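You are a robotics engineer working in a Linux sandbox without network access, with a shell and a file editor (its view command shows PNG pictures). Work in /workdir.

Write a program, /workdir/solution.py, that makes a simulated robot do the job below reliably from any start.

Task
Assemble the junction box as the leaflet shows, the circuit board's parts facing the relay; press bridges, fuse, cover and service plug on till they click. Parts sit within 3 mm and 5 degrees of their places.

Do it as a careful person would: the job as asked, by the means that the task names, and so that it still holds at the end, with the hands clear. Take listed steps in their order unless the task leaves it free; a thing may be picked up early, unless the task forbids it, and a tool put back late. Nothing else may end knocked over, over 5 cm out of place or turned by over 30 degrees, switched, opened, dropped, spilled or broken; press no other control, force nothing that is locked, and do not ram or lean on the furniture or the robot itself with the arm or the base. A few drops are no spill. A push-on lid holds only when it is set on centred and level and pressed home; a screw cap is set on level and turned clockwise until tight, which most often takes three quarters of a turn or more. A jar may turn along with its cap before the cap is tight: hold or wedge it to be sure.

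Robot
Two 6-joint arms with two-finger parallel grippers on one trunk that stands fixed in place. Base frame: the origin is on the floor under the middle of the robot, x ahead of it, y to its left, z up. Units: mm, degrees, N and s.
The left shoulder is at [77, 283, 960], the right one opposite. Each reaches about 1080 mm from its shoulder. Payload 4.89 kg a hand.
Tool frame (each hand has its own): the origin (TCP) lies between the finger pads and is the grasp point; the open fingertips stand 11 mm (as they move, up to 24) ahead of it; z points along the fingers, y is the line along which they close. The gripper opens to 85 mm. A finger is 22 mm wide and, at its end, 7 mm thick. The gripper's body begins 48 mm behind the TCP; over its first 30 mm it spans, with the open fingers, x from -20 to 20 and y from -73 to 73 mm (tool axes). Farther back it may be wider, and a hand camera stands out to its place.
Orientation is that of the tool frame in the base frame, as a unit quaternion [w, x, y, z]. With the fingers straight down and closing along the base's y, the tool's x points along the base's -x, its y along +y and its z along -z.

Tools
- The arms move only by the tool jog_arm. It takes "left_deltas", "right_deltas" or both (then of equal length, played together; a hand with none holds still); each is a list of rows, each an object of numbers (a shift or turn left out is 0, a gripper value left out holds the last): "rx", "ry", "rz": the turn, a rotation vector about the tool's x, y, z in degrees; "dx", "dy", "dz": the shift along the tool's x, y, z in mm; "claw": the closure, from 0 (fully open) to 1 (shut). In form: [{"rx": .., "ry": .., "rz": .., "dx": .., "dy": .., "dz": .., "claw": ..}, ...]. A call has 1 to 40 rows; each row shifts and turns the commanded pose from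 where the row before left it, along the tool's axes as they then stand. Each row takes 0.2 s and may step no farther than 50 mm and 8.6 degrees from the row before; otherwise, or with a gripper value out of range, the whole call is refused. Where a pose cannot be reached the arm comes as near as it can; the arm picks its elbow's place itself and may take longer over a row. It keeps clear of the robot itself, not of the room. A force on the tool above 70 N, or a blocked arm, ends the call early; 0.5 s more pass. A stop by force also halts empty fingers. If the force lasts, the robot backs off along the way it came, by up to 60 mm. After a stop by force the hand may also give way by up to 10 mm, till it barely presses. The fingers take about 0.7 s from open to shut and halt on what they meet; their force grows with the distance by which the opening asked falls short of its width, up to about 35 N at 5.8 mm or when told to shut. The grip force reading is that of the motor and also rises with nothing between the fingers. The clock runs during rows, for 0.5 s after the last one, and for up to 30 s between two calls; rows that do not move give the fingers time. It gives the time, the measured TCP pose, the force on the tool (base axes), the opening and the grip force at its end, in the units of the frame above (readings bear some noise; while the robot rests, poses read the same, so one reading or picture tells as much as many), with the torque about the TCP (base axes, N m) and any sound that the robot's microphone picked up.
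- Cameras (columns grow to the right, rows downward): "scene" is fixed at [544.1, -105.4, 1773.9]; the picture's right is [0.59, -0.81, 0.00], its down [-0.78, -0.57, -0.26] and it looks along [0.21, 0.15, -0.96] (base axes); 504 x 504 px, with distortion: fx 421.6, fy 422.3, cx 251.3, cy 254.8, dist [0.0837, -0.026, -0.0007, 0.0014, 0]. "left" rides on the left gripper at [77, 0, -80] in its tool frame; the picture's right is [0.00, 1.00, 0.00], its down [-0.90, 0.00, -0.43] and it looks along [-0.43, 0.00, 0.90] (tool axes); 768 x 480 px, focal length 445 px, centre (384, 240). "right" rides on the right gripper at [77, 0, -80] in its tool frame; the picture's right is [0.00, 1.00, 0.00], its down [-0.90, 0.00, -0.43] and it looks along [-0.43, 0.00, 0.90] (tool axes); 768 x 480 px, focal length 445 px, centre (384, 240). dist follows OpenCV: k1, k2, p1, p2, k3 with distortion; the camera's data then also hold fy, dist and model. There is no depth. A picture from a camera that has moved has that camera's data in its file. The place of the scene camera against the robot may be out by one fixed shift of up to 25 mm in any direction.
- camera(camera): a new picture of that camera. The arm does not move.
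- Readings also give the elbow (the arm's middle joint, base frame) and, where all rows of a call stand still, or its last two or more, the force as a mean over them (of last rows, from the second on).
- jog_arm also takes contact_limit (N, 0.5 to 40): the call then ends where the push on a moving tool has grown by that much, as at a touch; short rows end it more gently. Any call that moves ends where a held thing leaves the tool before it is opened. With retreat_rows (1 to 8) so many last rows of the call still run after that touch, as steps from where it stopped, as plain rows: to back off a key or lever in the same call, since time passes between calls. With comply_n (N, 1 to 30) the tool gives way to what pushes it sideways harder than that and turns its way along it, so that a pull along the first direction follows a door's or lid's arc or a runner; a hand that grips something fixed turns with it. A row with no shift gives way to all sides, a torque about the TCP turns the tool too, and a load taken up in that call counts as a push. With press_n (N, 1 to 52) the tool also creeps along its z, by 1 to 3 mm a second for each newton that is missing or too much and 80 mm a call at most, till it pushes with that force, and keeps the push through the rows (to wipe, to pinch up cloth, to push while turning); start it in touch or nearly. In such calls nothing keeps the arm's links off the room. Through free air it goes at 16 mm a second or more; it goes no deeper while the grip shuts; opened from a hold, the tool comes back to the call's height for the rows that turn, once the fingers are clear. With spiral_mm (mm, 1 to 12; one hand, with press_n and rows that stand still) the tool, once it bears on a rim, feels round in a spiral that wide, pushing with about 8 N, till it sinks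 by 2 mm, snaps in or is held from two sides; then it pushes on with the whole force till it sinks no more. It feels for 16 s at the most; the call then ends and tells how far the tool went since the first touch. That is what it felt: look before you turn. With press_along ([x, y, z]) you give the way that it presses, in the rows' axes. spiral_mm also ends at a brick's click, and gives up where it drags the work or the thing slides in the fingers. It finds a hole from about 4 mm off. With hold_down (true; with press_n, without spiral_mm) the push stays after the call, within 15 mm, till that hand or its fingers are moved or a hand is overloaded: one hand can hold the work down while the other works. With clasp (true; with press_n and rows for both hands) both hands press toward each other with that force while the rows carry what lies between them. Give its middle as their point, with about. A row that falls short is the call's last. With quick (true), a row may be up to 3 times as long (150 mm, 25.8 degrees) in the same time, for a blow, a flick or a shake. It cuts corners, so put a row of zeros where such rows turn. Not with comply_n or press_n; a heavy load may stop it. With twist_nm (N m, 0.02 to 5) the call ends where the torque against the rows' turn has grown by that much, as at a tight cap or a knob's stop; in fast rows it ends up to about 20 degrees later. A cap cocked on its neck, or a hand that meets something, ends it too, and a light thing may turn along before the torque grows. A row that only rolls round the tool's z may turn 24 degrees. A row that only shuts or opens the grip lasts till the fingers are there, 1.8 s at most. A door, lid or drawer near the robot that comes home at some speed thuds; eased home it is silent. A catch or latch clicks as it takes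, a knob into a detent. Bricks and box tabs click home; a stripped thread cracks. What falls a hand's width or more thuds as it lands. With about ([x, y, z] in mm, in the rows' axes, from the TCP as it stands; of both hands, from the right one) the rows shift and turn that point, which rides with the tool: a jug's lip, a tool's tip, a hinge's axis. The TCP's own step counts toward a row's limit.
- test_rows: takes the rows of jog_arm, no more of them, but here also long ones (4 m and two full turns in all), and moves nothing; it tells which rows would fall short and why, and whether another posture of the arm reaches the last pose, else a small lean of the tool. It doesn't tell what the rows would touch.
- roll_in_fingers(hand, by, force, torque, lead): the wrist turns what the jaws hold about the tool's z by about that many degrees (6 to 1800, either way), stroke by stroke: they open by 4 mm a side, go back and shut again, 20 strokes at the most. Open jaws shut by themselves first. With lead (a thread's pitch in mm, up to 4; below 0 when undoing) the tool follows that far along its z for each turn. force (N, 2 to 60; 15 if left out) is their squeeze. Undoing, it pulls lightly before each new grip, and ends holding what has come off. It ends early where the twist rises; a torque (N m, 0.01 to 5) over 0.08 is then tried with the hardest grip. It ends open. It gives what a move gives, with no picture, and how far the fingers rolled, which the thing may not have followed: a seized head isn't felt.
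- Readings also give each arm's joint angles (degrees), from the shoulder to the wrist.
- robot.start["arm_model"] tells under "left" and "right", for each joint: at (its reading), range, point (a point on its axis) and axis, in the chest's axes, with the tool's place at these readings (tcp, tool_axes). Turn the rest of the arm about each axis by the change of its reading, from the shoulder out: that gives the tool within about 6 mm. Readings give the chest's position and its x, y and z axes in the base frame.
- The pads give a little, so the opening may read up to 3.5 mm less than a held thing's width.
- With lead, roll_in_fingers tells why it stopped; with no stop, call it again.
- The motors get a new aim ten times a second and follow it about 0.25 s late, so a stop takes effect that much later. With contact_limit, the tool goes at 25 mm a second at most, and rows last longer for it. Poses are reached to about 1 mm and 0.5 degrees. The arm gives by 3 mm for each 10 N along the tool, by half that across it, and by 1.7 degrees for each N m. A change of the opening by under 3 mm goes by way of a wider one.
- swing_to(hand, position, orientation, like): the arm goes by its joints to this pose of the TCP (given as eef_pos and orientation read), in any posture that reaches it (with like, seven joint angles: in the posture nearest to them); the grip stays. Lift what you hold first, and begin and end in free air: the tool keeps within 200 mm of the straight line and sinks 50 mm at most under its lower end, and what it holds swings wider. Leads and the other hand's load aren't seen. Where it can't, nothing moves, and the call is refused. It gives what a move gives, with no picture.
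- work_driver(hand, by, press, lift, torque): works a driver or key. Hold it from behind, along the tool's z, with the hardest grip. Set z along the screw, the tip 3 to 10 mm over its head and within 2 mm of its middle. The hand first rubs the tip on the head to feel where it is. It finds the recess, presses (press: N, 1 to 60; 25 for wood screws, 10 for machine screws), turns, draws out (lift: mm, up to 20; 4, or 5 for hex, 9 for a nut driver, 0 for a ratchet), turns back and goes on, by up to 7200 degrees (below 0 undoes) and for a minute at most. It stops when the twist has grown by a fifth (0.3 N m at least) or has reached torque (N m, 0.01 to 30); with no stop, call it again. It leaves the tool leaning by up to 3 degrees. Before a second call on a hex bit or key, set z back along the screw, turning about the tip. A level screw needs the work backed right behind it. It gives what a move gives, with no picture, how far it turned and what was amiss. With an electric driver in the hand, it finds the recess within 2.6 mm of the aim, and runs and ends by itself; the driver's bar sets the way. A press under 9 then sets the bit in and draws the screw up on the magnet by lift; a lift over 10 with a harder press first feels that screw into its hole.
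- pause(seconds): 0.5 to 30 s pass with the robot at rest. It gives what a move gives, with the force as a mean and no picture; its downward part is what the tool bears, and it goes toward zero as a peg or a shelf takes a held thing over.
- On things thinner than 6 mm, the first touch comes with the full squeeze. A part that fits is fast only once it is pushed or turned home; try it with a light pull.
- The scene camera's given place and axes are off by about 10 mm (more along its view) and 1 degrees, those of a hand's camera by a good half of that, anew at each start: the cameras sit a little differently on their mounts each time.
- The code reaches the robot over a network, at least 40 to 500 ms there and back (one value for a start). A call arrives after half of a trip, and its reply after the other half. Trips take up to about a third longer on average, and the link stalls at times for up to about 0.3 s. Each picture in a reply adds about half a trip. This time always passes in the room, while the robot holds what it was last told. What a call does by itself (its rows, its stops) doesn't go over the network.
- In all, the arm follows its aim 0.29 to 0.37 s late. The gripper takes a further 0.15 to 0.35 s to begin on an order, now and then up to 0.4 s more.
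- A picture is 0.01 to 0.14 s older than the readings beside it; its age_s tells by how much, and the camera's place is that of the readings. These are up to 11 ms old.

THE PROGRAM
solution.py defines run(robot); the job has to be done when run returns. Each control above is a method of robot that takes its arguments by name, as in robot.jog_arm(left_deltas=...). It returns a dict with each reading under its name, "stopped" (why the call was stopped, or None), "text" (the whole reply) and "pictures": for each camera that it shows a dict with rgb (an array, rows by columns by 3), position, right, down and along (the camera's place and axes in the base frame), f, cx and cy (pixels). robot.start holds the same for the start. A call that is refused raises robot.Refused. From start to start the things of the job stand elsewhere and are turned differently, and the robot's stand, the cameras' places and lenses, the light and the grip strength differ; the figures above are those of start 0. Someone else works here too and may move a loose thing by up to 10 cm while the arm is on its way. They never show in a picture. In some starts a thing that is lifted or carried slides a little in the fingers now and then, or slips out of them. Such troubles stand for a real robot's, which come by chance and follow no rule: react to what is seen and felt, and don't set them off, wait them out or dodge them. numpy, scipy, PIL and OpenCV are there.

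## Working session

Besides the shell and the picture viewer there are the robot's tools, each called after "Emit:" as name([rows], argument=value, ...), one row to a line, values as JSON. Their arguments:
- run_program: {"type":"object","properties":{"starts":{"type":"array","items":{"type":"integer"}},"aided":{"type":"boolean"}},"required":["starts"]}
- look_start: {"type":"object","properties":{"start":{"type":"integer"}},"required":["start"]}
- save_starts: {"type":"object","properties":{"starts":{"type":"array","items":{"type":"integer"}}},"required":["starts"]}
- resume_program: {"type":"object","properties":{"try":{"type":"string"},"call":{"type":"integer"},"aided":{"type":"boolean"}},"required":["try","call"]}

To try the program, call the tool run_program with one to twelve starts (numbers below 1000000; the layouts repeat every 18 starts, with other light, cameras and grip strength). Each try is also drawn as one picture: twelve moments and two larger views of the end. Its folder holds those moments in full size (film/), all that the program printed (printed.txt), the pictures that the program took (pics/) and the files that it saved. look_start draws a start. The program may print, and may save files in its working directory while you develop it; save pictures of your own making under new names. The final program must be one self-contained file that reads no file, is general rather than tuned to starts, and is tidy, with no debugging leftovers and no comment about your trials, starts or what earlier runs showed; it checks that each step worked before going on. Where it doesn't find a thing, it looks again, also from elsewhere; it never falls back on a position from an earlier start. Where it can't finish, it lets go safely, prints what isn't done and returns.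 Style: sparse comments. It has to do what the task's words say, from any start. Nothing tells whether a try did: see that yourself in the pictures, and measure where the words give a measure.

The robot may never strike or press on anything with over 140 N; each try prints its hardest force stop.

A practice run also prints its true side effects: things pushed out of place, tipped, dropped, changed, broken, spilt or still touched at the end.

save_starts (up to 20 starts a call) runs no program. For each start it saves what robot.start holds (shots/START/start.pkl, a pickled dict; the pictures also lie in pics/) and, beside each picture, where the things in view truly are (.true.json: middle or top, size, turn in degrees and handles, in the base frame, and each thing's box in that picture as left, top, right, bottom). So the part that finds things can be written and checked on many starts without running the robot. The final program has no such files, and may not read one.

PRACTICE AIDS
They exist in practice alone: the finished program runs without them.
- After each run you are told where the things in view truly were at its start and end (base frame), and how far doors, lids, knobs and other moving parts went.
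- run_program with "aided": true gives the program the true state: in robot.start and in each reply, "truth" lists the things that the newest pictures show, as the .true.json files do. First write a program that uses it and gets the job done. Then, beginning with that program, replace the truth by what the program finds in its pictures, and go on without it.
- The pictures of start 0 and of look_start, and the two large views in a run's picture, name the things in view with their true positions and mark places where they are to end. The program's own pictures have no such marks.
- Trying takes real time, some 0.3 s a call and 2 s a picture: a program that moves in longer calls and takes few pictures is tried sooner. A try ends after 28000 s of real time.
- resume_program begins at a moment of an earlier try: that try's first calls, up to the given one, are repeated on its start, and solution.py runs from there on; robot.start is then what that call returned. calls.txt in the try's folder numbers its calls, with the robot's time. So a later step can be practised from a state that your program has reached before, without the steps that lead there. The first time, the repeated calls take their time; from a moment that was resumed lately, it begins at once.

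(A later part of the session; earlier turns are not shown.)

```bash
cd /workdir && ls && wc -l src/*.py
```

```text
dev
pics
runs
shots
solution.py
src
start0
tmp
   219 src/1_shapes.py
   718 src/2_vision.py
   227 src/3_arm.py
   352 src/4_plan.py
   619 src/5_job.py
  2135 total
```

```bash
cd /workdir && cat src/5_job.py
```

```text
# ---------------------------------------------------------------- the job

MOST_STEPS = 24  # for one seat
SLOT = 3.6      # the width of the board's slot
SAG = 30.0      # how much lower a load may hang when its hold is in doubt


class Job:
    def __init__(self, robot):
        readings = dict(robot.start)
        self.arms = left, right = [Arm(robot, side, readings) for side in ("left", "right")]
        left.partner, right.partner = right, left
        self.robot, self.bench = robot, Bench()
        self.upset = False
        self.missing = []       # (kind, where it was last known to be)
        _STATE["job"] = self  #D

    def move(self, arm, goal):
        if not arm.partner.load and apart(arm.partner.aim, arm.partner.rest)[0] > 30:
            arm.partner.travel(route(self.bench, arm.partner, arm.partner.rest))
        arm.travel(route(self.bench, arm, goal))

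    # ------------------------------------------------------------ looking round

    def overview(self):
        """Pictures of the whole bench, from high over it."""
        views = []
        for arm in self.arms:
            for x, y, tilt in ((560, 390, -20), (740, 390, -5), (740, 130, -5), (560, 130, -20)):
                T = aimed(np.array([x, y * arm.outward, self.bench.floor + 420]), 0, tilt, 0)
                self.move(arm, T)
                views.append((arm, arm.look()))
        return views

    def survey(self):
        bench = self.bench
        for arm in self.arms:
            arm.travel([shifted(arm.aim, z=max(arm.rest[2, 3] - 100 - arm.aim[2, 3], 0)), arm.rest])
        views = self.overview()
        bases = [base for _, view in views for base in bench.note_large(view)]
        if not bases:
            raise Trouble("the base was not found")
        bench.base = max(bases, key=lambda base: base.score)
        self.calibrate()
        bench.loose = []
        for arm, view in views:
            view.T = view.given @ arm.mount
            bench.note_large(view)
        bench.outline = bench_outline([view for _, view in views], bench.floor, *REACH)
        for _, view in views:
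            bench.note_small(view, *REACH)
        log_things(bench)  #D

    def calibrate(self):
        """Finds how the hand cameras sit, and the base's pose, from its lettering seen from all round."""
        bench, views = self.bench, []
        for arm in self.arms[::-1]:
            target = apply(bench.base.T, [0, 0, 20])
            heading = arm.posture(shifted(downward(0), *target))[2]
            for turn, tilts, reach in ((0, (-22,), 340), (0, (18,), 260), (-80, (0, -20), 250), (-150, (-22, -35), 270),
                                       (80, (12, -5, -20), 300), (150, (-5, -22, -35), 250)):
                for tilt in tilts:
                    T = aimed(target, heading + turn, tilt, reach)
                    if arm.reaches(T, 10) and bench.rooms(arm, [T], WIDEST)[0] > 30:
                        self.move(arm, T)
                        views.append((arm, arm.look()))
                        break
        guess, x = bench.base.T, np.zeros(16)
        scales = np.array([8, 8, 8, .6, .6, .6] * 2 + [20, 20, 20, 5])

        def solution(x):
            return {arm: screw(x[6 * k:6 * k + 6]) for k, arm in enumerate(self.arms)}, guess @ pose(*x[12:])

        def misses(x):
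            mounts, base = solution(x)
            return np.concatenate([(view.project(apply(base, LETTERS[k]), view.given @ mounts[arm])[0] - pixel) / 0.4
                                   for arm, view, k, pixel in seen] + [x / scales])

        for slack in (26, 5):
            seen = [(arm, view, *letter) for arm, view in views for letter in read_letters(view, bench.base.T, slack=slack).items()]
            if min(sum(sight[0] is arm for sight in seen) for arm in self.arms) < 8:
                raise Trouble("the base's lettering was not read")
            result = least_squares(misses, x, loss="soft_l1", x_scale=scales)
            x = result.x
            mounts, bench.base.T = solution(x)
            for arm, view in views:
                arm.mount = mounts[arm]
                view.T = view.given @ arm.mount
        log("calibration", len(views), len(seen), x.round(2), "rms", (0.4 * result.fun[:-16].std()).round(2))  #D
        if np.median(abs(result.fun[:-16])) > 2:
            raise Trouble("the pictures of the base do not agree")
        bench.floor = bench.base.T[2, 3]

    def look_at(self, target, reach, merit, arms=None):
        """A picture of a point, from where it has the most merit and is easy to take."""
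        options = []
        for tilts, arm in product(((0, 15, -15), (30, -30, 45, -45)), arms or self.arms):
            heading = arm.posture(shifted(downward(0), *target))[2]
            for turn, tilt in product(range(-160, 161, 40), tilts if 0 in tilts or len(options) < 6 else ()):
                T = aimed(target, heading + turn, tilt, reach)
                if arm.reaches(T, 15) and self.bench.rooms(arm, [T], None if arm.load else WIDEST)[0] > 25:
                    effort = abs(turn) / 400 + abs(tilt) / 100 + sum(apart(arm.aim, T)) / 1500
                    options.append((merit(arm.view(T)) - effort, arm, T))
        if not options:
            raise Trouble("there is no place to look from")
        _, arm, T = max(options, key=lambda option: option[0])
        self.move(arm, T)
        if not arm.load and arm.gap < WIDEST - 5:
            arm.open_to(WIDEST)
        return arm.look()

    def look_round(self, target, reach, count, arms=None):
        views = []

        def merit(view):
            clear = view.sees(target[None], others=self.bench.shapes())[0]
            return min([norm(view.eye - old.eye) / 100 for old in views] + [2.5]) + 2 * clear

        for _ in range(count):
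            views.append(self.look_at(target, reach, merit, arms))
        return views

    def hiding_base(self, view):
        things = [*self.bench.things[1:], *(Thing(arm.load.kind, view.tool @ arm.load.T) for arm in self.arms if arm.load)]
        return [(COVER_TRIM if thing.kind is COVER else thing.kind.boxes, thing.T) for thing in things]

    def find_base(self, part=None, unlike=()):
        """Reads the base's pose anew; gives the picture, which also shows the part."""
        bench, views = self.bench, list(unlike)

        def merit(view):
            shown = len(outline_points(view, part.kind.boxes, part.T, bench.shapes([part]))[0]) if part and tells_of(view, part) else 0
            letters = len(letters_due(view, bench.base.T, self.hiding_base(view)))
            return (0, 0, 3, 3.4, 3.5, 3.5)[letters] + np.sqrt(shown) / 2 + min([norm(view.eye - old.eye) / 70 for old in views] + [2])

        for reach in (240, 260, 340, 400):
            views.append(view := self.look_at(apply(bench.base.T, [0, 0, 25]), reach, merit, [arm for arm in self.arms if arm.load]))
            others = self.hiding_base(view)
            T = base_by_letters(view, bench.base.T, others, 5, 5, 2)
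            if T is None:
                guesses = [base.T @ pose(yaw=turn) for base in spot_base(view, bench.floor, *REACH) for turn in (0, 180)]
                found = [T for guess in [bench.base.T, *guesses] if (T := base_by_letters(view, guess, others, 15, 15, 2)) is not None]
                T = base_by_letters(view, found[0], others, 5, 5, 2) if found else None
            log("   base", None if T is None else brief(inv(bench.base.T) @ T), len(letters_due(view, bench.base.T, others)))  #D
            if T is not None:
                bench.move_base(T)
                return view
        raise Trouble("the base was not found again")

    # ------------------------------------------------------------ finding a part

    def search(self, kind, near):
        """Looks for a part in any pose: round a place, and then wherever the bench shows its colour."""
        bench = self.bench
        if self.search_round(kind, near):
            return
        views, known = [view for _, view in self.overview()], bench.things
        for view in views:
            bench.note_large(view)
            bench.note_small(view, *REACH)
        new = [thing for thing in bench.all_of(kind) if thing not in known]
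        bench.loose = [thing for thing in bench.loose if thing not in new]
        places = [thing.middle[:2] for thing in new] + list(islice(Hunt(views, kind, bench, *REACH).likely_places(), 4))
        if not any(self.search_round(kind, place) for place in places):
            raise Trouble(f"no {kind.name} was found")

    def search_round(self, kind, near):
        bench = self.bench
        homes = [shifted(bench.base.T @ seat.T, z=seat.entry * share) for seat in SEATS for share in (0, 0.6)
                 if seat.kind is kind and seat not in bench.fitted]
        homes += [holder.T @ pose(z=4, yaw=turn) for holder in bench.all_of(EMPTY_HOLDER) for turn in (0, 180) if kind is BOARD]
        guesses = [T for T in homes if norm(T[:2, 3] - near) < 80]
        for reach, span in ((300, 170), (240, 70)) if kind is not COVER else ((430, 260), (400, 200)):
            views = self.look_round(np.array([*near, bench.floor + 25]), reach, 4)
            bench.refresh(views, near, span)
            if kind is COVER:
                thing = make_out_cover(views, bench.shapes())
            else:
                thing = Hunt(views, kind, bench, near - span, near + span).find(guesses)
            log("   made out", thing and (thing.middle, brief(thing.T), round(float(thing.score), 2)), truth_of(kind))  #D
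            if not thing:
                return False
            if norm(thing.middle[:2] - near) < 60 and thing.score > 0.55:
                break
            near, guesses = thing.middle[:2], [thing.T]
        if kind is BOARD and (turned := board_way_round(views, thing.T, bench.shapes())) is not None:
            thing.T = turned
        if kind in MARKS:
            views.append(self.look_at(thing.middle, 200, lambda view: 4 * abs(unit(view.eye - thing.middle) @ thing.T[:3, 1])
                                      * view.sees(thing.middle[None], others=bench.shapes())[0]))
            thing.T = right_way_up(views, kind, thing.T, bench.shapes())
        if kind is not BOARD and thing.T[2, 2] > 0.997 and abs(thing.T[2, 3] - bench.floor) < 2.5:
            T = pose(*thing.T[:2, 3], bench.floor, yaw_of(thing.T))
            thing.T, _ = fit(views, kind, T, T, [1, 1, 0, 0, 0, 1], bench.shapes())
        thing.views, thing.score = views, 0.9
        self.take_in(thing)
        return True

    def take_in(self, thing):
        """A part that was found is loose, unless it sits in its seat."""
        bench = self.bench
        for seat, turn in product(SEATS, (0, 180) if thing.kind.symmetric else (0,)):
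            home = bench.base.T @ seat.T @ pose(yaw=turn)
            off = inv(home) @ thing.T
            shift, lean = (4, 13) if seat.kind is BOARD else (2.5, 4)
            if seat.kind is thing.kind and seat not in bench.fitted and norm(off[:2, 3]) < shift and norm(turn_of(off)) < lean \
                    and off[2, 3] < (seat.entry - 4 if seat.clicks else 2):
                bench.fitted[seat] = Thing(seat.kind, home)
                if seat.kind is BOARD:
                    self.prop_up(bench.fitted[seat])
                elif seat.clicks:
                    self.press(seat)
                self.inspect(seat)
                return
        bench.loose.append(thing)

    def find_board(self):
        """Takes in the board where it stands in its holder."""
        bench = self.bench
        for holder in bench.all_of(HOLDER)[:1]:
            views = self.look_round(holder.middle, 250, 3)
            for view in views:
                bench.note_near(view, holder.middle[:2])
            holder.kind, T = EMPTY_HOLDER, holder.T @ pose(z=4)
            T, share = fit(views, BARE_BOARD, T, T, [3, 1, 0, 3, 0, 2], bench.shapes())
            log("   board", share, brief(T))  #D
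            if share > 0.35 and (T := board_way_round(views, T, bench.shapes())) is not None:
                bench.loose.append(Thing(BOARD, T, 0.9, views=views))
            else:
                self.missing.append((BOARD, holder.middle[:2]))
        bench.board_is_out = True
        bench.loose = [thing for thing in bench.loose if thing.kind is not HOLDER]

    def choose(self, seat):
        """The best plan for any of the loose parts that suit the seat."""
        bench = self.bench
        things = bench.all_of(seat.kind)[:bench.wanted().count(seat.kind)]
        for most in (18, 42):
            if plans := [plan for thing in things if (plan := make_plan(bench, self.arms, thing, seat, most))]:
                return min(plans, key=lambda plan: plan.cost - 1000 * (not bench.stands(plan.thing)))
        for thing in things:
            self.lose(thing)
        raise Trouble(f"the {seat.kind.name} can't be gripped where it lies")

    def lose(self, thing):
        self.bench.loose = [other for other in self.bench.loose if other is not thing]
        self.missing.append((thing.kind, thing.middle[:2]))

    # ------------------------------------------------------------ picking up

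    def measure(self, thing, views):
        """Corrects a part's pose by pictures; the last of them has to show it about where it was."""
        bench, kind = self.bench, thing.kind
        others = bench.shapes([thing])
        for some in (views[-1:], views):
            if bench.stands(thing):
                T, share = fit(some, kind, thing.T, thing.T, [3, 3, 0, 0, 0, 2], others)
            else:
                T, share = fit(some, kind, thing.T, thing.T @ pose(*kind.middle), [1, 1, 1, 1, 1, 1], others)
            log("   measured", brief(T), "share", share, "moved", brief(inv(thing.T) @ T))  #D
            if share < (0.55 if bench.stands(thing) else 0.3):
                self.lose(thing)
                raise Trouble(f"the {kind.name} is not where it was")
        thing.T = T

    def pick(self, plan):
        arm, grip, thing, bench = plan.arm, plan.grip, plan.thing, self.bench
        near = grip.depth + 12

        def tool(back):
            return thing.T @ grip.T @ pose(z=-back)

        backs = [back for back in ((170, 140, 110, 80) if thing.kind is COVER else (110, 90, 70, 50))
                 if back > near and arm.reaches(tool(back)) and bench.rooms(arm, [tool(back)], WIDEST)[0] > 10]
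        if arm.gap < WIDEST - 5:
            arm.open_to(WIDEST)
        self.move(arm, tool(backs[0] if backs else near + 10))
        views = [*thing.views, arm.look()]
        bench.note_near(views[-1], thing.middle[:2])
        self.measure(thing, views)
        arm.open_to(plan.opening)
        arm.settle(tool(near))
        self.measure(thing, [*views, arm.look()])
        if apart(arm.aim, tool(near))[0] > 1:
            arm.settle(tool(near - 2))
        arm.creep(tool(0), 4, 6)
        if apart(arm.T, tool(0))[0] > 3:
            self.lose(thing)
            raise Trouble(f"the fingers met something on the way to the {thing.kind.name}")
< truncated lines 292-313 >
...[T for z in range(25, 100, 8) if arm.reaches(T := shifted(arm.aim, z=z))] or [shifted(arm.aim, z=25)]
        reply = arm.creep(poses[np.argmax(self.bench.rooms(arm, poses) > 8)], 4, 12)
        log("   lifted", reply["stopped"], arm.gap, arm.force)  #D
        if self.follow_slide(arm) > 4 or reply["stopped"]:
            self.lower(arm, thing.T)
            raise Trouble(f"the {thing.kind.name} did not come up as it should")

    def follow_slide(self, arm, view=None):
        """Corrects the load's pose by as much as it has slid down in the fingers; gives that."""
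        load = arm.load
        if not arm.holding:
            raise Trouble(f"the {load.kind.name} slipped out")
        if load.doubtful:
            return 0.0
        view, others = view or arm.look(), self.bench.shapes()
        down = unit(view.tool[:3, 1] * view.tool[2, 1] - UP)
        slides = np.arange(-6, 28, 0.5)
        poses = [shifted(view.tool @ load.seen, *slide * down) for slide in slides]
        scores = np.array([level_evidence(view, load.kind, T, others) for T in poses]) - 0.003 * abs(slides)
        best = scores.argmax()
        log("   hold", slides[best], scores[best], scores[slides == 0], truth_held(arm))  #D
        if abs(arm.gap - load.gap) > 2.5 or (scores[best] < 0.2 and load.kind is not BOARD):
            load.T, load.doubtful = inv(view.tool) @ shifted(view.tool @ load.T, z=-SAG), True
            return SAG
        if abs(slides[best]) < 2 or scores[best] < max(0.3, scores[slides == 0][0] + 0.2):
            return 0.0
        T = poses[best]
        if slides[best] > 8:
            T, _ = fit([view], load.kind, T, view.tool @ pose(z=20), [.7, 0, 1, 0, 2.5, 0], others)
        change = inv(view.tool) @ T @ inv(load.seen)
        load.T, load.seen = change @ load.T, change @ load.seen
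        return slides[best]

    def hand_over(self, giver, seat):
        """Turns a board that was taken flat upright, for the other hand to take by its top."""
        bench, taker = self.bench, giver.partner
        for _ in range(2):
            self.move(giver, meeting(bench, giver, seat))
            own = giver.look()
            board = Thing(BOARD, own.tool @ giver.load.T, 0.9)
            bench.loose.append(board)
            try:
                views = [own, *self.look_round(board.middle, 230, 3, [taker])]
            finally:
                bench.loose.remove(board)
            fingers = own.blockers
            for freedom in (4, 1.5):
                board.T, share = fit(views, BARE_BOARD, board.T, board.T @ pose(*BOARD.middle), [freedom] * 6, fingers)
            log("   offered", share, brief(inv(own.tool @ giver.load.T) @ board.T), truth_of(BOARD))  #D
            if share < 0.4 or not giver.holding:
                break
            if (turned := board_way_round(views, board.T, fingers)) is not None:
                board.T = turned
            board.views = views
            giver.load.T = giver.load.seen = inv(own.tool) @ board.T
            if plans := list(direct_plans(bench, [taker], board, board.T, seat, 45)):
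                bench.loose.append(board)
                try:
                    self.pick(plan := min(plans, key=lambda plan: plan.cost))
                finally:
                    self.missing, bench.loose = [], [thing for thing in bench.loose if thing is not board]
                return plan
        raise Trouble("the circuit board was not handed over")

    # ------------------------------------------------------------ putting down

    def let_go(self, arm):
        load, arm.load = arm.load, None
        arm.open_to(load.opening)
        arm.creep(arm.aim @ pose(z=-load.depth - 15), 5)

    def lower(self, arm, goal):
        """Lowers the load till it rests, and lets go."""
        thing = Thing(arm.load.kind, goal, 0.9)
        arm.creep(shifted(goal, z=-6 - SAG * arm.load.doubtful) @ inv(arm.load.T), 2, 4)
        log("   set down", brief(inv(goal) @ arm.T @ arm.load.T))  #D
        if arm.holding and not arm.load.doubtful and self.bench.stands(thing) and max(apart(arm.T @ arm.load.T, goal)) < 3:
            self.bench.loose.append(thing)
        else:
            self.lose(thing)
        self.let_go(arm)

    def set_down(self, arm, goal):
        self.move(arm, shifted(goal, z=20) @ inv(arm.load.T))
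        self.follow_slide(arm)
        self.lower(arm, goal)

    def insert(self, plan, seat):
        arm, load, bench, hover = plan.arm, plan.arm.load, self.bench, seat.hover

        def tool(height, aside=(0, 0)):
            return shifted(bench.base.T @ pose(*aside) @ plan.seated, z=height) @ inv(load.T)

        def height():
            return (inv(bench.base.T @ plan.seated) @ arm.T @ load.T)[2, 3]

        def state(name):  #D
            log("  ", name, brief(inv(bench.base.T @ plan.seated) @ arm.T @ load.T), arm.force, arm.gap, (arm.readings["stopped"] or "")[15:55], "snap" * arm.clicked)  #D
        for aside in ((0, 0), (0, 0), (0, 1.2), (0, -1.2), (2, 0), (-2, 0)):
            self.move(arm, tool(hover))
            view = arm.look()
            self.follow_slide(arm, view)
            others = self.hiding_base(view)
            T = base_by_letters(view, bench.base.T, others, 5, 0.5, 1)
            log("   hover base", None if T is None else brief(inv(bench.base.T) @ T), len(letters_due(view, bench.base.T, others)))  #D
            if T is not None:
                bench.move_base(T)
            elif len(letters_due(view, bench.base.T, others)) and sum(self.shows_seated(other, view) for other in bench.fitted) < 3:
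                self.find_base()
                self.move(arm, tool(hover))
                self.follow_slide(arm)
            if load.doubtful:
                raise Trouble(f"the {seat.kind.name} has slid too far in the fingers")
            arm.settle(tool(hover if seat.kind is COVER else seat.entry + 9, aside))
            arm.clicked = False
            arm.creep(tool(-3, aside), *((0.8, 4) if seat.kind is BOARD else (1.5, 10)))
            state("down")  #D
            if not arm.holding or (height() > 2 and not arm.clicked):
                self.follow_slide(arm)
            if arm.clicked or height() < (seat.entry - 3 if seat.clicks else 2 + 7 * (seat.kind is BOARD)):
                break
            arm.creep(tool(hover, aside), 3)
            self.find_base()
        else:
            raise Trouble(f"the {seat.name} does not go in")
        for limit in (20, 30):
            if seat.clicks and not arm.clicked:
                arm.creep(tool(-16, aside), 1.5, limit)
                state(f"press {limit}")  #D
        part = Thing(seat.kind, bench.base.T @ plan.seated, 0.9)
        if plan.parked:
            bench.loose.append(part)
        else:
            bench.fitted[seat] = part
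        if seat.kind is BOARD:
            arm.creep(shifted(arm.aim, z=-12), 0.7, 3)
        if plan.grip.width < THIN:
            self.rock(arm, part)
        load.opening = min(plan.grip.width + 12, plan.opening)
        self.let_go(arm)
        if seat.kind is BOARD and plan.grip.width > THIN:
            self.prop_up(part)
        elif seat.clicks and not arm.clicked:
            self.press(seat)

    def rock(self, arm, board):
        """The board tips toward its parts as far as its wide slot lets it, unless its foot stands against that wall.

        Loose fingers rock its top away, which levers the foot there, and bring it back upright."""
        arm.open_to(7)
        tool = inv(board.T) @ arm.T
        tip = apply(tool, corners(finger_boxes(arm.gap)))[..., 2].min() + 1
        arm.settle(board.T @ shifted(tool, y=2 - tool[1, 3]))
        for y, limit in ((tip * np.tan(np.radians(14)) - SLOT / 2 + arm.gap / 2, 3), (0.9 - arm.gap / 2, None)):
            arm.creep(board.T @ shifted(tool, y=y - tool[1, 3]), 1, limit)
            log("   rocked", round(y, 1), (inv(board.T) @ arm.T)[:3, 3].round(1), arm.gap, round(tip, 1), arm.force, bool(arm.readings["stopped"]))  #D
        board.T = board.T @ pose(y=-1, roll=1)

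    def way_to(self, part):
        """A hand that gets at a part on the base, and its pose there, if there is one."""
        return islice(((arm, part.T @ grip.T) for grip, arm in product(grips(part.kind), self.arms)
                       if grip.cost < 45 and takes(self.bench, arm, grip, part.T, part)), 1)

    def prop_up(self, board):
        """Sets the board upright where it leans in its slot."""
        for arm, tool in self.way_to(board):
            self.move(arm, shifted(tool, z=50))
            arm.open_to(28)
            arm.settle(shifted(tool, z=28))
            if not arm.creep(tool, 3, 4)["stopped"]:
                self.rock(arm, board)
                arm.open_to(14)
            arm.creep(shifted(arm.aim, z=35), 5)

    def press(self, seat):
        """Presses a part home with the shut fingertips."""
        part = self.bench.fitted[seat]
        for arm, tool in self.way_to(part):
            _, _, y, _, top = seat.kind.grips[0]
            tool[:3, 3] = apply(part.T, [0, y, top]) - fingertip(0) * tool[:3, 2]
            self.move(arm, shifted(tool, z=seat.entry + 25))
            arm.open_to(0)
            arm.settle(shifted(tool, z=seat.entry + 10))
            arm.clicked = False
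            arm.creep(shifted(tool, z=-20), 1.5, 40)
            log("   pressed", brief(inv(tool) @ arm.T), arm.readings["stopped"], arm.clicked)  #D
            arm.creep(shifted(tool, z=seat.entry + 25), 5)

    def shows_seated(self, seat, view):
        part, top = self.bench.fitted[seat], [0, 0, seat.kind.size[2]]
        others, freedom = self.bench.shapes([part]), [.6, .3, .4, 4, .3, .5] if seat.kind is BOARD else [.6, .6, .6, .5, .5, .7]
        T, share = fit([view], seat.kind, part.T, part.T @ pose(z=seat.entry), freedom, others)
        log("   seated", seat.name, brief(inv(part.T) @ T), share, truth_of(seat.kind, part.middle))  #D
        if seat.kind is BOARD:
            way = board_way_round([view], T, others)
            if not tells_of(view, part) or (way is not None and apart(way, T)[1] > 90):
                return False
        return share > 0.4 and norm(apply(T, top) - apply(part.T, top)) < 2.3

    def inspect(self, *seats):
        """Each part has to show in its seat, from one side or another."""
        bench, views = self.bench, []
        for seat in sorted(seats, key=lambda seat: seat.kind is not BOARD):
            own = []
            while not any(self.shows_seated(seat, view) for view in own[-1:] or views):
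                if len(own) == 3:
                    self.lose(bench.fitted.pop(seat))
                    raise Trouble(f"the {seat.name} is not in its seat")
                own.append(self.find_base(bench.fitted[seat], own))
            views += own

    # ------------------------------------------------------------ the steps

    def put_away(self, arm):
        """Sets the load down: where it hangs if it is ill held over a free place or can't be carried off, else in the open."""
        bench, load = self.bench, arm.load
        load.mishaps += 1
        self.follow_slide(arm)
        thing = Thing(load.kind, arm.T @ load.T)
        below = shifted(thing.T, z=bench.floor - apply(thing.T, load.kind.points)[:, 2].min())
        free = bench.gaps(np.pad(apply(below, load.kind.skin), ((0, 0), (0, 1)))).min() > 15
        grip = min(grips(load.kind), key=lambda grip: sum(apart(grip.T, inv(load.T))))
        goal = None if load.mishaps > 3 or (load.doubtful and free) else next(free_places(bench, arm, grip, thing), None)
        if goal is None:
            self.lower(arm, below)
        else:
            if arm.reaches(higher := shifted(arm.aim, z=25)) and arm.T[2, 3] < bench.floor + 130:
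                arm.creep(higher, 3, 12)
            self.set_down(arm, goal)

    def free_hands(self):
        """After a mishap: notes what was dropped, backs the empty hands off and sets down what is still held."""
        bench = self.bench
        for arm in sorted(self.arms, key=lambda arm: arm.holding):
            if arm.holding:
                self.put_away(arm)
                continue
            if arm.load:
                self.missing.append((arm.load.kind, apply(arm.T @ arm.load.T, arm.load.kind.middle)[:2]))
                arm.load = None
            if arm.T[2, 3] < bench.floor + 130:
                arm.creep(arm.aim @ pose(z=-50), 6)

    def step(self, seat):
        bench = self.bench
        checkpoint(self, seat.name)  #D
        if seat.kind is BOARD and not bench.board_is_out:
            self.find_board()
        if self.missing or not bench.all_of(seat.kind):
            kind, near = self.missing.pop() if self.missing else (seat.kind, bench.base.middle[:2])
            if not bench.has_all(kind):
                self.find_base()
                self.search(kind, near)
            return
        if seat.kind is COVER and bench.stands(bench.all_of(COVER)[0]):
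            self.inspect(*bench.fitted)
        plan = self.choose(seat)
        log(seat.name, plan.arm.side, "grip", plan.grip.cost, "direct" if plan.seated is not None else "staged", brief(plan.thing.T))  #D
        plan.arm.failures[plan.grip] += 1
        self.pick(plan)
        if plan.staged is not None:
            self.set_down(plan.arm, plan.staged)
        else:
            self.insert(self.hand_over(plan.arm, seat) if plan.seated is None else plan, seat)
        if seat in bench.fitted:
            self.inspect(seat)
        plan.arm.failures.clear()

    def attempt(self, action, *arguments):
        """Whether an action went through; after a mishap the hands are freed first."""
        try:
            if self.upset:
                self.free_hands()
                self.upset = False
            action(*arguments)
        except (Trouble, self.robot.Refused, ArithmeticError, LookupError, ValueError, cv2.error) as trouble:
            print(f"Mishap: {trouble}")
            log("TROUBLE", trouble if isinstance(trouble, Trouble) else __import__("traceback").format_exc())  #D
            self.upset = True
        return not self.upset

    def open_seats(self):
        return [seat for seat in SEATS if seat not in self.bench.fitted]

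    def assemble(self):
        steps = Counter()
        while (seats := self.open_seats()) and steps[seats[0]] < MOST_STEPS:
            steps[seats[0]] += 1
            self.attempt(self.step, seats[0])

    def withdraw(self):
        for arm in self.arms:
            self.move(arm, arm.rest)

    def finish(self):
        """Leaves the hands empty and clear, and tells what is not done."""
        self.upset |= any(arm.load for arm in self.arms)
        any(self.attempt(self.withdraw) for _ in range(4))
        seats = self.open_seats()
        print("Not done: " + ", ".join(seat.name for seat in seats) if seats else "The junction box is assembled.")


def run(robot):
    job = Job(robot)
    if any(job.attempt(job.survey) for _ in range(3)):
        job.assemble()
    job.finish()
```

```bash
cd /workdir && sed -n 288,318p src/5_job.py; cat dev/show.py; cat dev/resume.py
```

```text
        arm.creep(tool(0), 4, 6)
        if apart(arm.T, tool(0))[0] > 3:
            self.lose(thing)
            raise Trouble(f"the fingers met something on the way to the {thing.kind.name}")
        arm.open_to(0)
        log("   gap", arm.gap, "force", arm.force, "off", brief(inv(tool(0)) @ arm.T))  #D
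        if not max(grip.width - 4, 0.7) < arm.gap < grip.width + 2.5:
            arm.open_to(plan.opening)
            self.lose(thing)
            raise Trouble(f"the {thing.kind.name} was not gripped")

        # The fingers centre the part and square it up.
        view = arm.look()
        off = inv(view.tool) @ thing.T @ grip.T
        held = screw(np.r_[off[:3, 3], turn_of(off)] * [1, 0, 1, 0, 1, 0]) @ inv(grip.T)
        bench.loose = [other for other in bench.loose if other is not thing]
        seen, _ = fit([view], thing.kind, view.tool @ held, view.tool @ pose(z=10), [.8, .5, .8, 0, 1, 0], bench.shapes())
        arm.load = Load(thing.kind, held, inv(view.tool) @ seen, arm.gap, plan.opening, grip.depth)
        if arm.partner.load:
            self.let_go(arm.partner)
        else:
            self.lift(arm, thing)

    def lift(self, arm, thing):
        """Lifts a part clear of its neighbours, and puts it back if it slides."""
        poses = [T for z in range(25, 100, 8) if arm.reaches(T := shifted(arm.aim, z=z))] or [shifted(arm.aim, z=25)]
        reply = arm.creep(poses[np.argmax(self.bench.rooms(arm, poses) > 8)], 4, 12)
        log("   lifted", reply["stopped"], arm.gap, arm.force)  #D
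        if self.follow_slide(arm) > 4 or reply["stopped"]:
            self.lower(arm, thing.T)
            raise Trouble(f"the {thing.kind.name} did not come up as it should")
"""show.py RUN [o] idx... : montage of looks (o = overlay model)"""
import sys,glob,pickle,os
sys.path.insert(0,os.path.dirname(__file__))
from lib import *
KINDS={k.name:k for k in (CONTACTOR,BRIDGE,FUSE,RESISTOR,RELAY,BOARD,PLUG,COVER,BASE,HOLDER,EMPTY_HOLDER,LEAFLET)}
_c={}
def load(run,k):
    r,_,st=str(run).partition("."); d=glob.glob(f"/workdir/runs/{int(r):03d}_start{st or chr(42)}")[0]
    if d not in _c: _c[d]=(pickle.load(open(d+'/meta.pkl','rb')),[f for f in sorted(glob.glob(d+'/pics/*.png'),key=lambda f:int(os.path.basename(f).split('_')[0])) if not os.path.basename(f).startswith('000')])
    meta,files=_c[d]; m=meta[k]; G=m['given']
    pic=dict(rgb=cv2.imread(files[k+len(files)-len(meta)])[:,:,::-1],right=G[:3,0],down=G[:3,1],along=G[:3,2],position=G[:3,3],f=m['focal'],cx=384,cy=240)
    mount=m['mount']
    if (mount==np.eye(4)).all(): mount=next((x['mount'] for x in meta if x['side']==m['side'] and (x['mount']!=np.eye(4)).any()),mount)
    C=np.median([inv(x['tool'])@x['given'] for x in meta if x['side']==m['side']],0); v=View(pic,mount); v.tool=G@inv(C); v.gap=m['gap']; v.blockers=[(finger_boxes(m['gap']),v.tool)]; v.meta=m
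    v.things=[Thing(KINDS[n],T,s) for n,T,s in m['things'] or []]; v.held=m['held'] and Thing(KINDS[m['held'][0]],m['held'][1])
    return v
def draw(v,things,S=1,gamma=1):
    im=cv2.resize((255*(v.rgb/255)**gamma).astype(np.uint8)[:,:,::-1].copy(),None,fx=S,fy=S,interpolation=cv2.INTER_CUBIC)
    for t,c in things:
        for h in hulls(t):
            px,d=v.project(h)
            if d.min()>15: cv2.polylines(im,[cv2.convexHull((((px+.5)*S-.5)*16).round().astype(np.int32))],True,c,1,cv2.LINE_AA,4)
    return im
def montage(ims,cols,out='/workdir/tmp/a.png'):
    ims=ims+[ims[0]*0]*(-len(ims)%cols)
    cv2.imwrite(out,np.vstack([np.hstack(ims[i:i+cols]) for i in range(0,len(ims),cols)]))
if __name__=='__main__':
    o='o' in sys.argv; z='z' in sys.argv; ims=[]; run=sys.argv[1]
    for a in sys.argv[2:]:
        if a in 'oz': continue
        if ':' in a: run,a=a.split(':')
        v=load(run,int(a)); th=[(t,(0,255,0)) for t in v.things]+([(Thing(v.held.kind,v.tool@v.held.T),(255,0,255))] if v.held else [])
        im=draw(v,th if o else [],2 if z else 1,.8)
        if z: im=im[300:960,384:1152].copy()
        cv2.putText(im,f'{run}:{a}',(5,22),0,.7,(0,0,255),2); ims.append(im)
    montage(ims,2 if len(ims)<=6 else 3)
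"""resume.py RUN.start [k [experiment.py]]: lists checkpoints, or builds solution.py to go on from checkpoint k"""
import sys,glob,pickle,subprocess
r,_,st=sys.argv[1].partition('.'); d=glob.glob(f"/workdir/runs/{int(r):03d}_start{st or '*'}")[0]
C=pickle.load(open(d+'/checks.pkl','rb')); calls=[(int(l.split()[0]),float(l.split()[1]),l.split()[3]) for l in open(d+'/calls.txt') if l[0].isdigit()]
def call(c):
    k=min((abs(t-c['clock']),n) for n,t,w in calls if w!='camera')[1]
    return k
if len(sys.argv)<3:
    for k,c in enumerate(C): print(k,c['name'],'clock',c['clock'],'call',call(c),'looks',c['looks'])
else:
    k=int(sys.argv[2]); body=open(sys.argv[3]).read() if len(sys.argv)>3 else 'def experiment(job):\n    job.assemble()\n    job.finish()\n'
    open('/workdir/tmp/_resume.py','w').write(body+f'\n\ndef run(robot):\n    experiment(restore(robot, {d+"/checks.pkl"!r}, {k}))\n')
    subprocess.run(['python3','/workdir/dev/build.py','/workdir/tmp/_resume.py']+['/workdir/dev/chaos.py']*('CH' in __import__('os').environ))
    print(d.split('/')[-1],C[k]['name'],'call',call(C[k]))
```

```bash
cd /workdir && cat src/1_shapes.py
```

```text
"""Assembles the junction box: finds each part in the pictures, seats it and checks the seat."""
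from collections import Counter
from dataclasses import dataclass
from functools import cache, cached_property
from itertools import combinations, islice, product

import cv2
import numpy as np
from numpy.linalg import inv, norm
from scipy.ndimage import gaussian_filter
from scipy.optimize import least_squares
from scipy.sparse import coo_matrix
from scipy.sparse.csgraph import dijkstra
from scipy.spatial.distance import cdist
from scipy.spatial.transform import Rotation


class Trouble(Exception):
    """A step did not work and has to be begun again."""


# ---------------------------------------------------------------- poses (4 x 4, mm and degrees)

UP = np.array([0.0, 0.0, 1.0])


def pose(x=0.0, y=0.0, z=0.0, yaw=0.0, pitch=0.0, roll=0.0):
    T = np.eye(4)
    T[:3, :3] = Rotation.from_euler("ZYX", [yaw, pitch, roll], degrees=True).as_matrix()
    T[:3, 3] = x, y, z
    return T


def screw(values):
    """The pose of a shift (first three values) and a rotation vector (last three)."""
    T = np.eye(4)
    T[:3, :3] = Rotation.from_rotvec(values[3:], degrees=True).as_matrix()
    T[:3, 3] = values[:3]
    return T


def turn_of(T):
    return Rotation.from_matrix(T[:3, :3]).as_rotvec(degrees=True)


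def yaw_of(T):
    return np.degrees(np.arctan2(T[1, 0] - T[0, 1], T[0, 0] + T[1, 1]))


def shifted(T, x=0.0, y=0.0, z=0.0):
    T = T.copy()
    T[:3, 3] += x, y, z
    return T


def apply(T, points):
    return np.asarray(points, float) @ T[:3, :3].T + T[:3, 3]


def ride(poses, points):
    """The points, moved by each of many poses."""
    return points @ poses[:, :3, :3].transpose(0, 2, 1) + poses[:, None, :3, 3]


def unit(vectors):
    return vectors / norm(vectors, axis=-1, keepdims=True)


def apart(A, B):
    return norm(A[:3, 3] - B[:3, 3]), norm(turn_of(inv(A) @ B))


def wrap(angle):
    return (angle + 180) % 360 - 180


# ---------------------------------------------------------------- shapes

CORNERS = np.array(list(product((0.0, 1.0), repeat=3)))
# The way in which red, green and blue change from the surroundings into a box.
TINTS = {"dark": (-.58, -.58, -.58), "light": (.58, .58, .58), "cream": (.6, .58, .55), "warm": (.7, 0, -.7),
         "blue": (-.85, -.35, .4), "green": (-.7, .3, -.4), "any": (0, 0, 0), None: (np.nan,) * 3}


def box(x, y, length, width, foot, top, tint=None, bevel=0.0):
    """A box of a shape; one with no tint only hides and blocks."""
    return [x - length / 2, y - width / 2, foot, x + length / 2, y + width / 2, top, bevel, *TINTS[tint]]


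def corners(boxes):
    return boxes[:, None, :3] + CORNERS * (boxes[:, None, 3:6] - boxes[:, None, :3])


def distance(boxes, points):
    """From each point to the nearest box, below zero inside it."""
    out = np.maximum(boxes[:, :3] - points[:, None], points[:, None] - boxes[:, 3:6])
    return (norm(np.maximum(out, 0), axis=2) + np.minimum(out.max(2), 0)).min(1)


def crossed(boxes, points, eye, skip=0.3):
    """Which boxes stand between each point and the eye."""
    way = eye - points
    way = (way / norm(way, axis=1, keepdims=True))[:, None] + 1e-9
    a = (boxes[:, :3] + 0.05 - points[:, None]) / way
    b = (boxes[:, 3:6] - 0.05 - points[:, None]) / way
    return np.maximum(a, b).min(2) > np.maximum(np.minimum(a, b).max(2), skip)


@dataclass(eq=False)
class Kind:
    name: str
    colour: str
    boxes: np.ndarray
    outline: int = 9        # so many of the first boxes show the colour
    symmetric: bool = True
    grips: tuple = ()       # (turn of the closing line from y, width, y, foot and top of the faces to hold)

    def __post_init__(self):
        self.boxes = np.array(self.boxes, float)
        self.points = corners(self.boxes).reshape(-1, 3)
        self.size = np.ptp(self.points, axis=0)
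        self.middle = (self.points.min(0) + self.points.max(0)) / 2
        self.radius = norm(self.points - self.middle, axis=1).max()

    @cached_property
    def skin(self):
        """Points spread over the surface."""
        points = np.array([p for b in self.boxes for p in product(*(np.linspace(b[k], b[k + 3], int((b[k + 3] - b[k]) / 22 + 2))
                                                                    for k in range(3)))])
        return points[distance(self.boxes, points) > -0.1]

    @cached_property
    def patches(self):
        """Middles and outward areas of patches of the coloured surface and of its light marks, and which are marks."""
        found = []
        for (k, b), axis, side in product(enumerate(self.boxes), range(3), (0, 1)):
            mark = k >= self.outline and (b[7:] == TINTS["light"]).all()
            if mark or k < self.outline:
                size, counts = b[3:6] - b[:3], np.ceil((b[3:6] - b[:3]) / (self.radius / 3.5)).astype(int)
                shares = [[side] if j == axis else (np.arange(counts[j]) + 0.5) / counts[j] for j in range(3)]
                area = np.eye(3)[axis] * (2 * side - 1) * np.prod(np.delete(size / counts, axis))
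                found += [[*b[:3] + share * size, *area, mark] for share in product(*shares) if norm(area) > 5]
        found = np.array(found)
        found = found[distance(self.boxes, found[:, :3] + 0.04 * unit(found[:, 3:6])) > 0]
        return found[:, :3], found[:, 3:6], found[:, 6].astype(int)


SIDES = (1, -1)
CONTACTOR = Kind("contactor", "black", [box(0, 0, 44, 36, 0, 41.6, "dark", .6)]
                 + [box(12 * s, 0, 6, 6, 41.6, 53, "light", 2.9) for s in SIDES]
                 + [box(0, 18.05 * s, 36.2, .1, 18.9, 37.2, "light") for s in SIDES],
                 outline=1, grips=((0, 36, 0, 17, 41), (90, 44, 0, 17, 41)))
BRIDGE = Kind("bridge", "orange", [box(0, 0, 51, 15.8, 0, 11, "warm", .3), box(0, 0, 50.8, 15.8, 11, 19.4, "warm", 1.2)],
              grips=((0, 16, 0, 3, 19), (90, 51, 0, 3, 19)))
FUSE = Kind("fuse", "white", [box(0, 0, 39, 21.7, 0, 30, "any", .6), box(0, 0, 72, 4, 9.5, 21, "any"),
                              box(0, 0, 35.6, 21, 29.9, 30, "cream")],
            outline=1, grips=((0, 22, 0, 7, 30), (90, 72, 0, 6, 21)))
RESISTOR = Kind("resistor", "gold", [box(0, 0, 50, 17.8, 0, 25.2, "warm", .6), box(0, 0, 48.5, 15.4, 25.2, 28, "warm")],
                grips=((0, 18, 0, 15, 26), (90, 50, 0, 15, 26)))
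RELAY = Kind("relay", "blue", [box(0, 0, 29.8, 23.9, 0, 34, "blue", .6)], grips=((0, 24, 0, 15, 34), (90, 30, 0, 15, 34)))
BOARD = Kind("circuit board", "green", [box(0, 0, 69.8, 1.6, 0, 54.9, "green"), box(-16, -3.85, 22, 6.1, 20.3, 31, "light", .4),
                                        box(14, -1.6, 16, 1.6, 21, 36)],
             outline=1, symmetric=False, grips=((0, 1.6, 0, 38, 55), (90, 70, 0, 30, 55)))
BARE_BOARD = Kind("bare board", "green", BOARD.boxes[:1])
PLUG = Kind("service plug", "orange", [box(0, 0, 31, 25.5, 0, 28.5, "warm", .3), box(0, 0, 47.8, 37.9, 28.5, 32.4, "warm", .6),
                                       box(0, 0, 39.8, 13.9, 32.4, 50.1, "warm", 1.5)],
            grips=((0, 14, 0, 34.5, 50), (90, 40, 0, 34.5, 50)))
COVER = Kind("cover", "yellow", [box(82, -12, 50, 30, 69, 69.1, "warm"), box(0, -12, 59.7, 11.7, 69, 86.9, "any", 1.5)]
             + [box(0, 76.3 * s, 246, 3.4, 66, 69, "dark") for s in SIDES]
             + [box(121.3 * s, 0, 3.4, 156, 66, 69, "dark") for s in SIDES] + [box(0, 0, 238, 148, 63, 66)]
             + [box(0, 76.3 * s, 246, 3.4, 0, 66) for s in SIDES] + [box(121.3 * s, 0, 3.4, 156, 0, 66) for s in SIDES],
             outline=1, symmetric=False, grips=((0, 12, -12, 71.5, 87),))
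COVER_TRIM = COVER.boxes[:6]    # label, handle and rim, which are not clear
BASE = Kind("base", "grey", [box(0, 0, 250, 160, 0, 8), box(0, 0, 238, 148, 8, 19.9), box(0, 35, 72, 30, 20, 49.6, "dark", .5),
                             box(0, 35, 18.2, 12.4, 49.6, 69, "warm", 1.5)]
            + [box(-70 + 29.6 * s, -44, 11.5, 11.3, 20, 41.8, "warm") for s in SIDES]
            + [box(-70 + 38 * s, -44, 4, 11, 20, 41.8) for s in SIDES]
            + [box(28 * s, 35, 6, 6, 49.6, 61, "light", 2.9) for s in SIDES], outline=3, symmetric=False)
HOLDER = Kind("board holder", "navy", [box(0, 0, 90, 35.8, 0, 16, "blue", .6), box(0, 0, 70, 3, 16, 59)])
EMPTY_HOLDER = Kind("empty holder", "navy", HOLDER.boxes[:1])
LEAFLET = Kind("leaflet", "white", [box(0, 15 + 15 * k, 420, 30, 0 if k == 0 else 30 * k - 30, 30 * k + 30) for k in range(9)]
               + [box(0, 96, 420, 193, 0, 5)], symmetric=False)
# Middles of the white lettering on the base: K1, K2, F1, K3, R1.
LETTERS = np.array([[-75.67, 62.9, 20], [74.75, 63, 20], [-70.63, -63.85, 20], [7.77, -63.95, 20], [74.24, -63.9, 20]])


@dataclass(eq=False)
class Thing:
    kind: Kind
    T: np.ndarray
    score: float = 0.0
    blur: float = 0.0       # how far off the pose may be
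    views: tuple = ()       # pictures that show it as it lies now

    @property
    def middle(self):
        return apply(self.T, self.kind.middle)


@dataclass(eq=False)
class Seat:
    name: str
    kind: Kind
    T: np.ndarray           # on the base
    entry: float            # the height over the seat at which the part is first guided
    clicks: bool = False

    @property
    def hover(self):
        """The height over the seat at which the part's hold is checked."""
        return self.entry + (60 if self.kind is COVER else 20)


SEATS = (Seat("contactor K1", CONTACTOR, pose(-75, 35, 8), 12), Seat("contactor K2", CONTACTOR, pose(75, 35, 8), 12),
         Seat("bridge at K1", BRIDGE, pose(-45.5, 35, 49.6), 11.5, True), Seat("bridge at K2", BRIDGE, pose(45.5, 35, 49.6), 11.5, True),
         Seat("fuse", FUSE, pose(-70, -44, 20), 12.5, True),
         Seat("resistor", RESISTOR, pose(75, -44, 8), 12), Seat("relay", RELAY, pose(8, -44, 8), 12),
         Seat("circuit board", BOARD, pose(0, -5, 8), 12),
         Seat("cover", COVER, pose(0, 0, 8), 12, True), Seat("service plug", PLUG, pose(0, 35, 49.6), 27.5, True))
```

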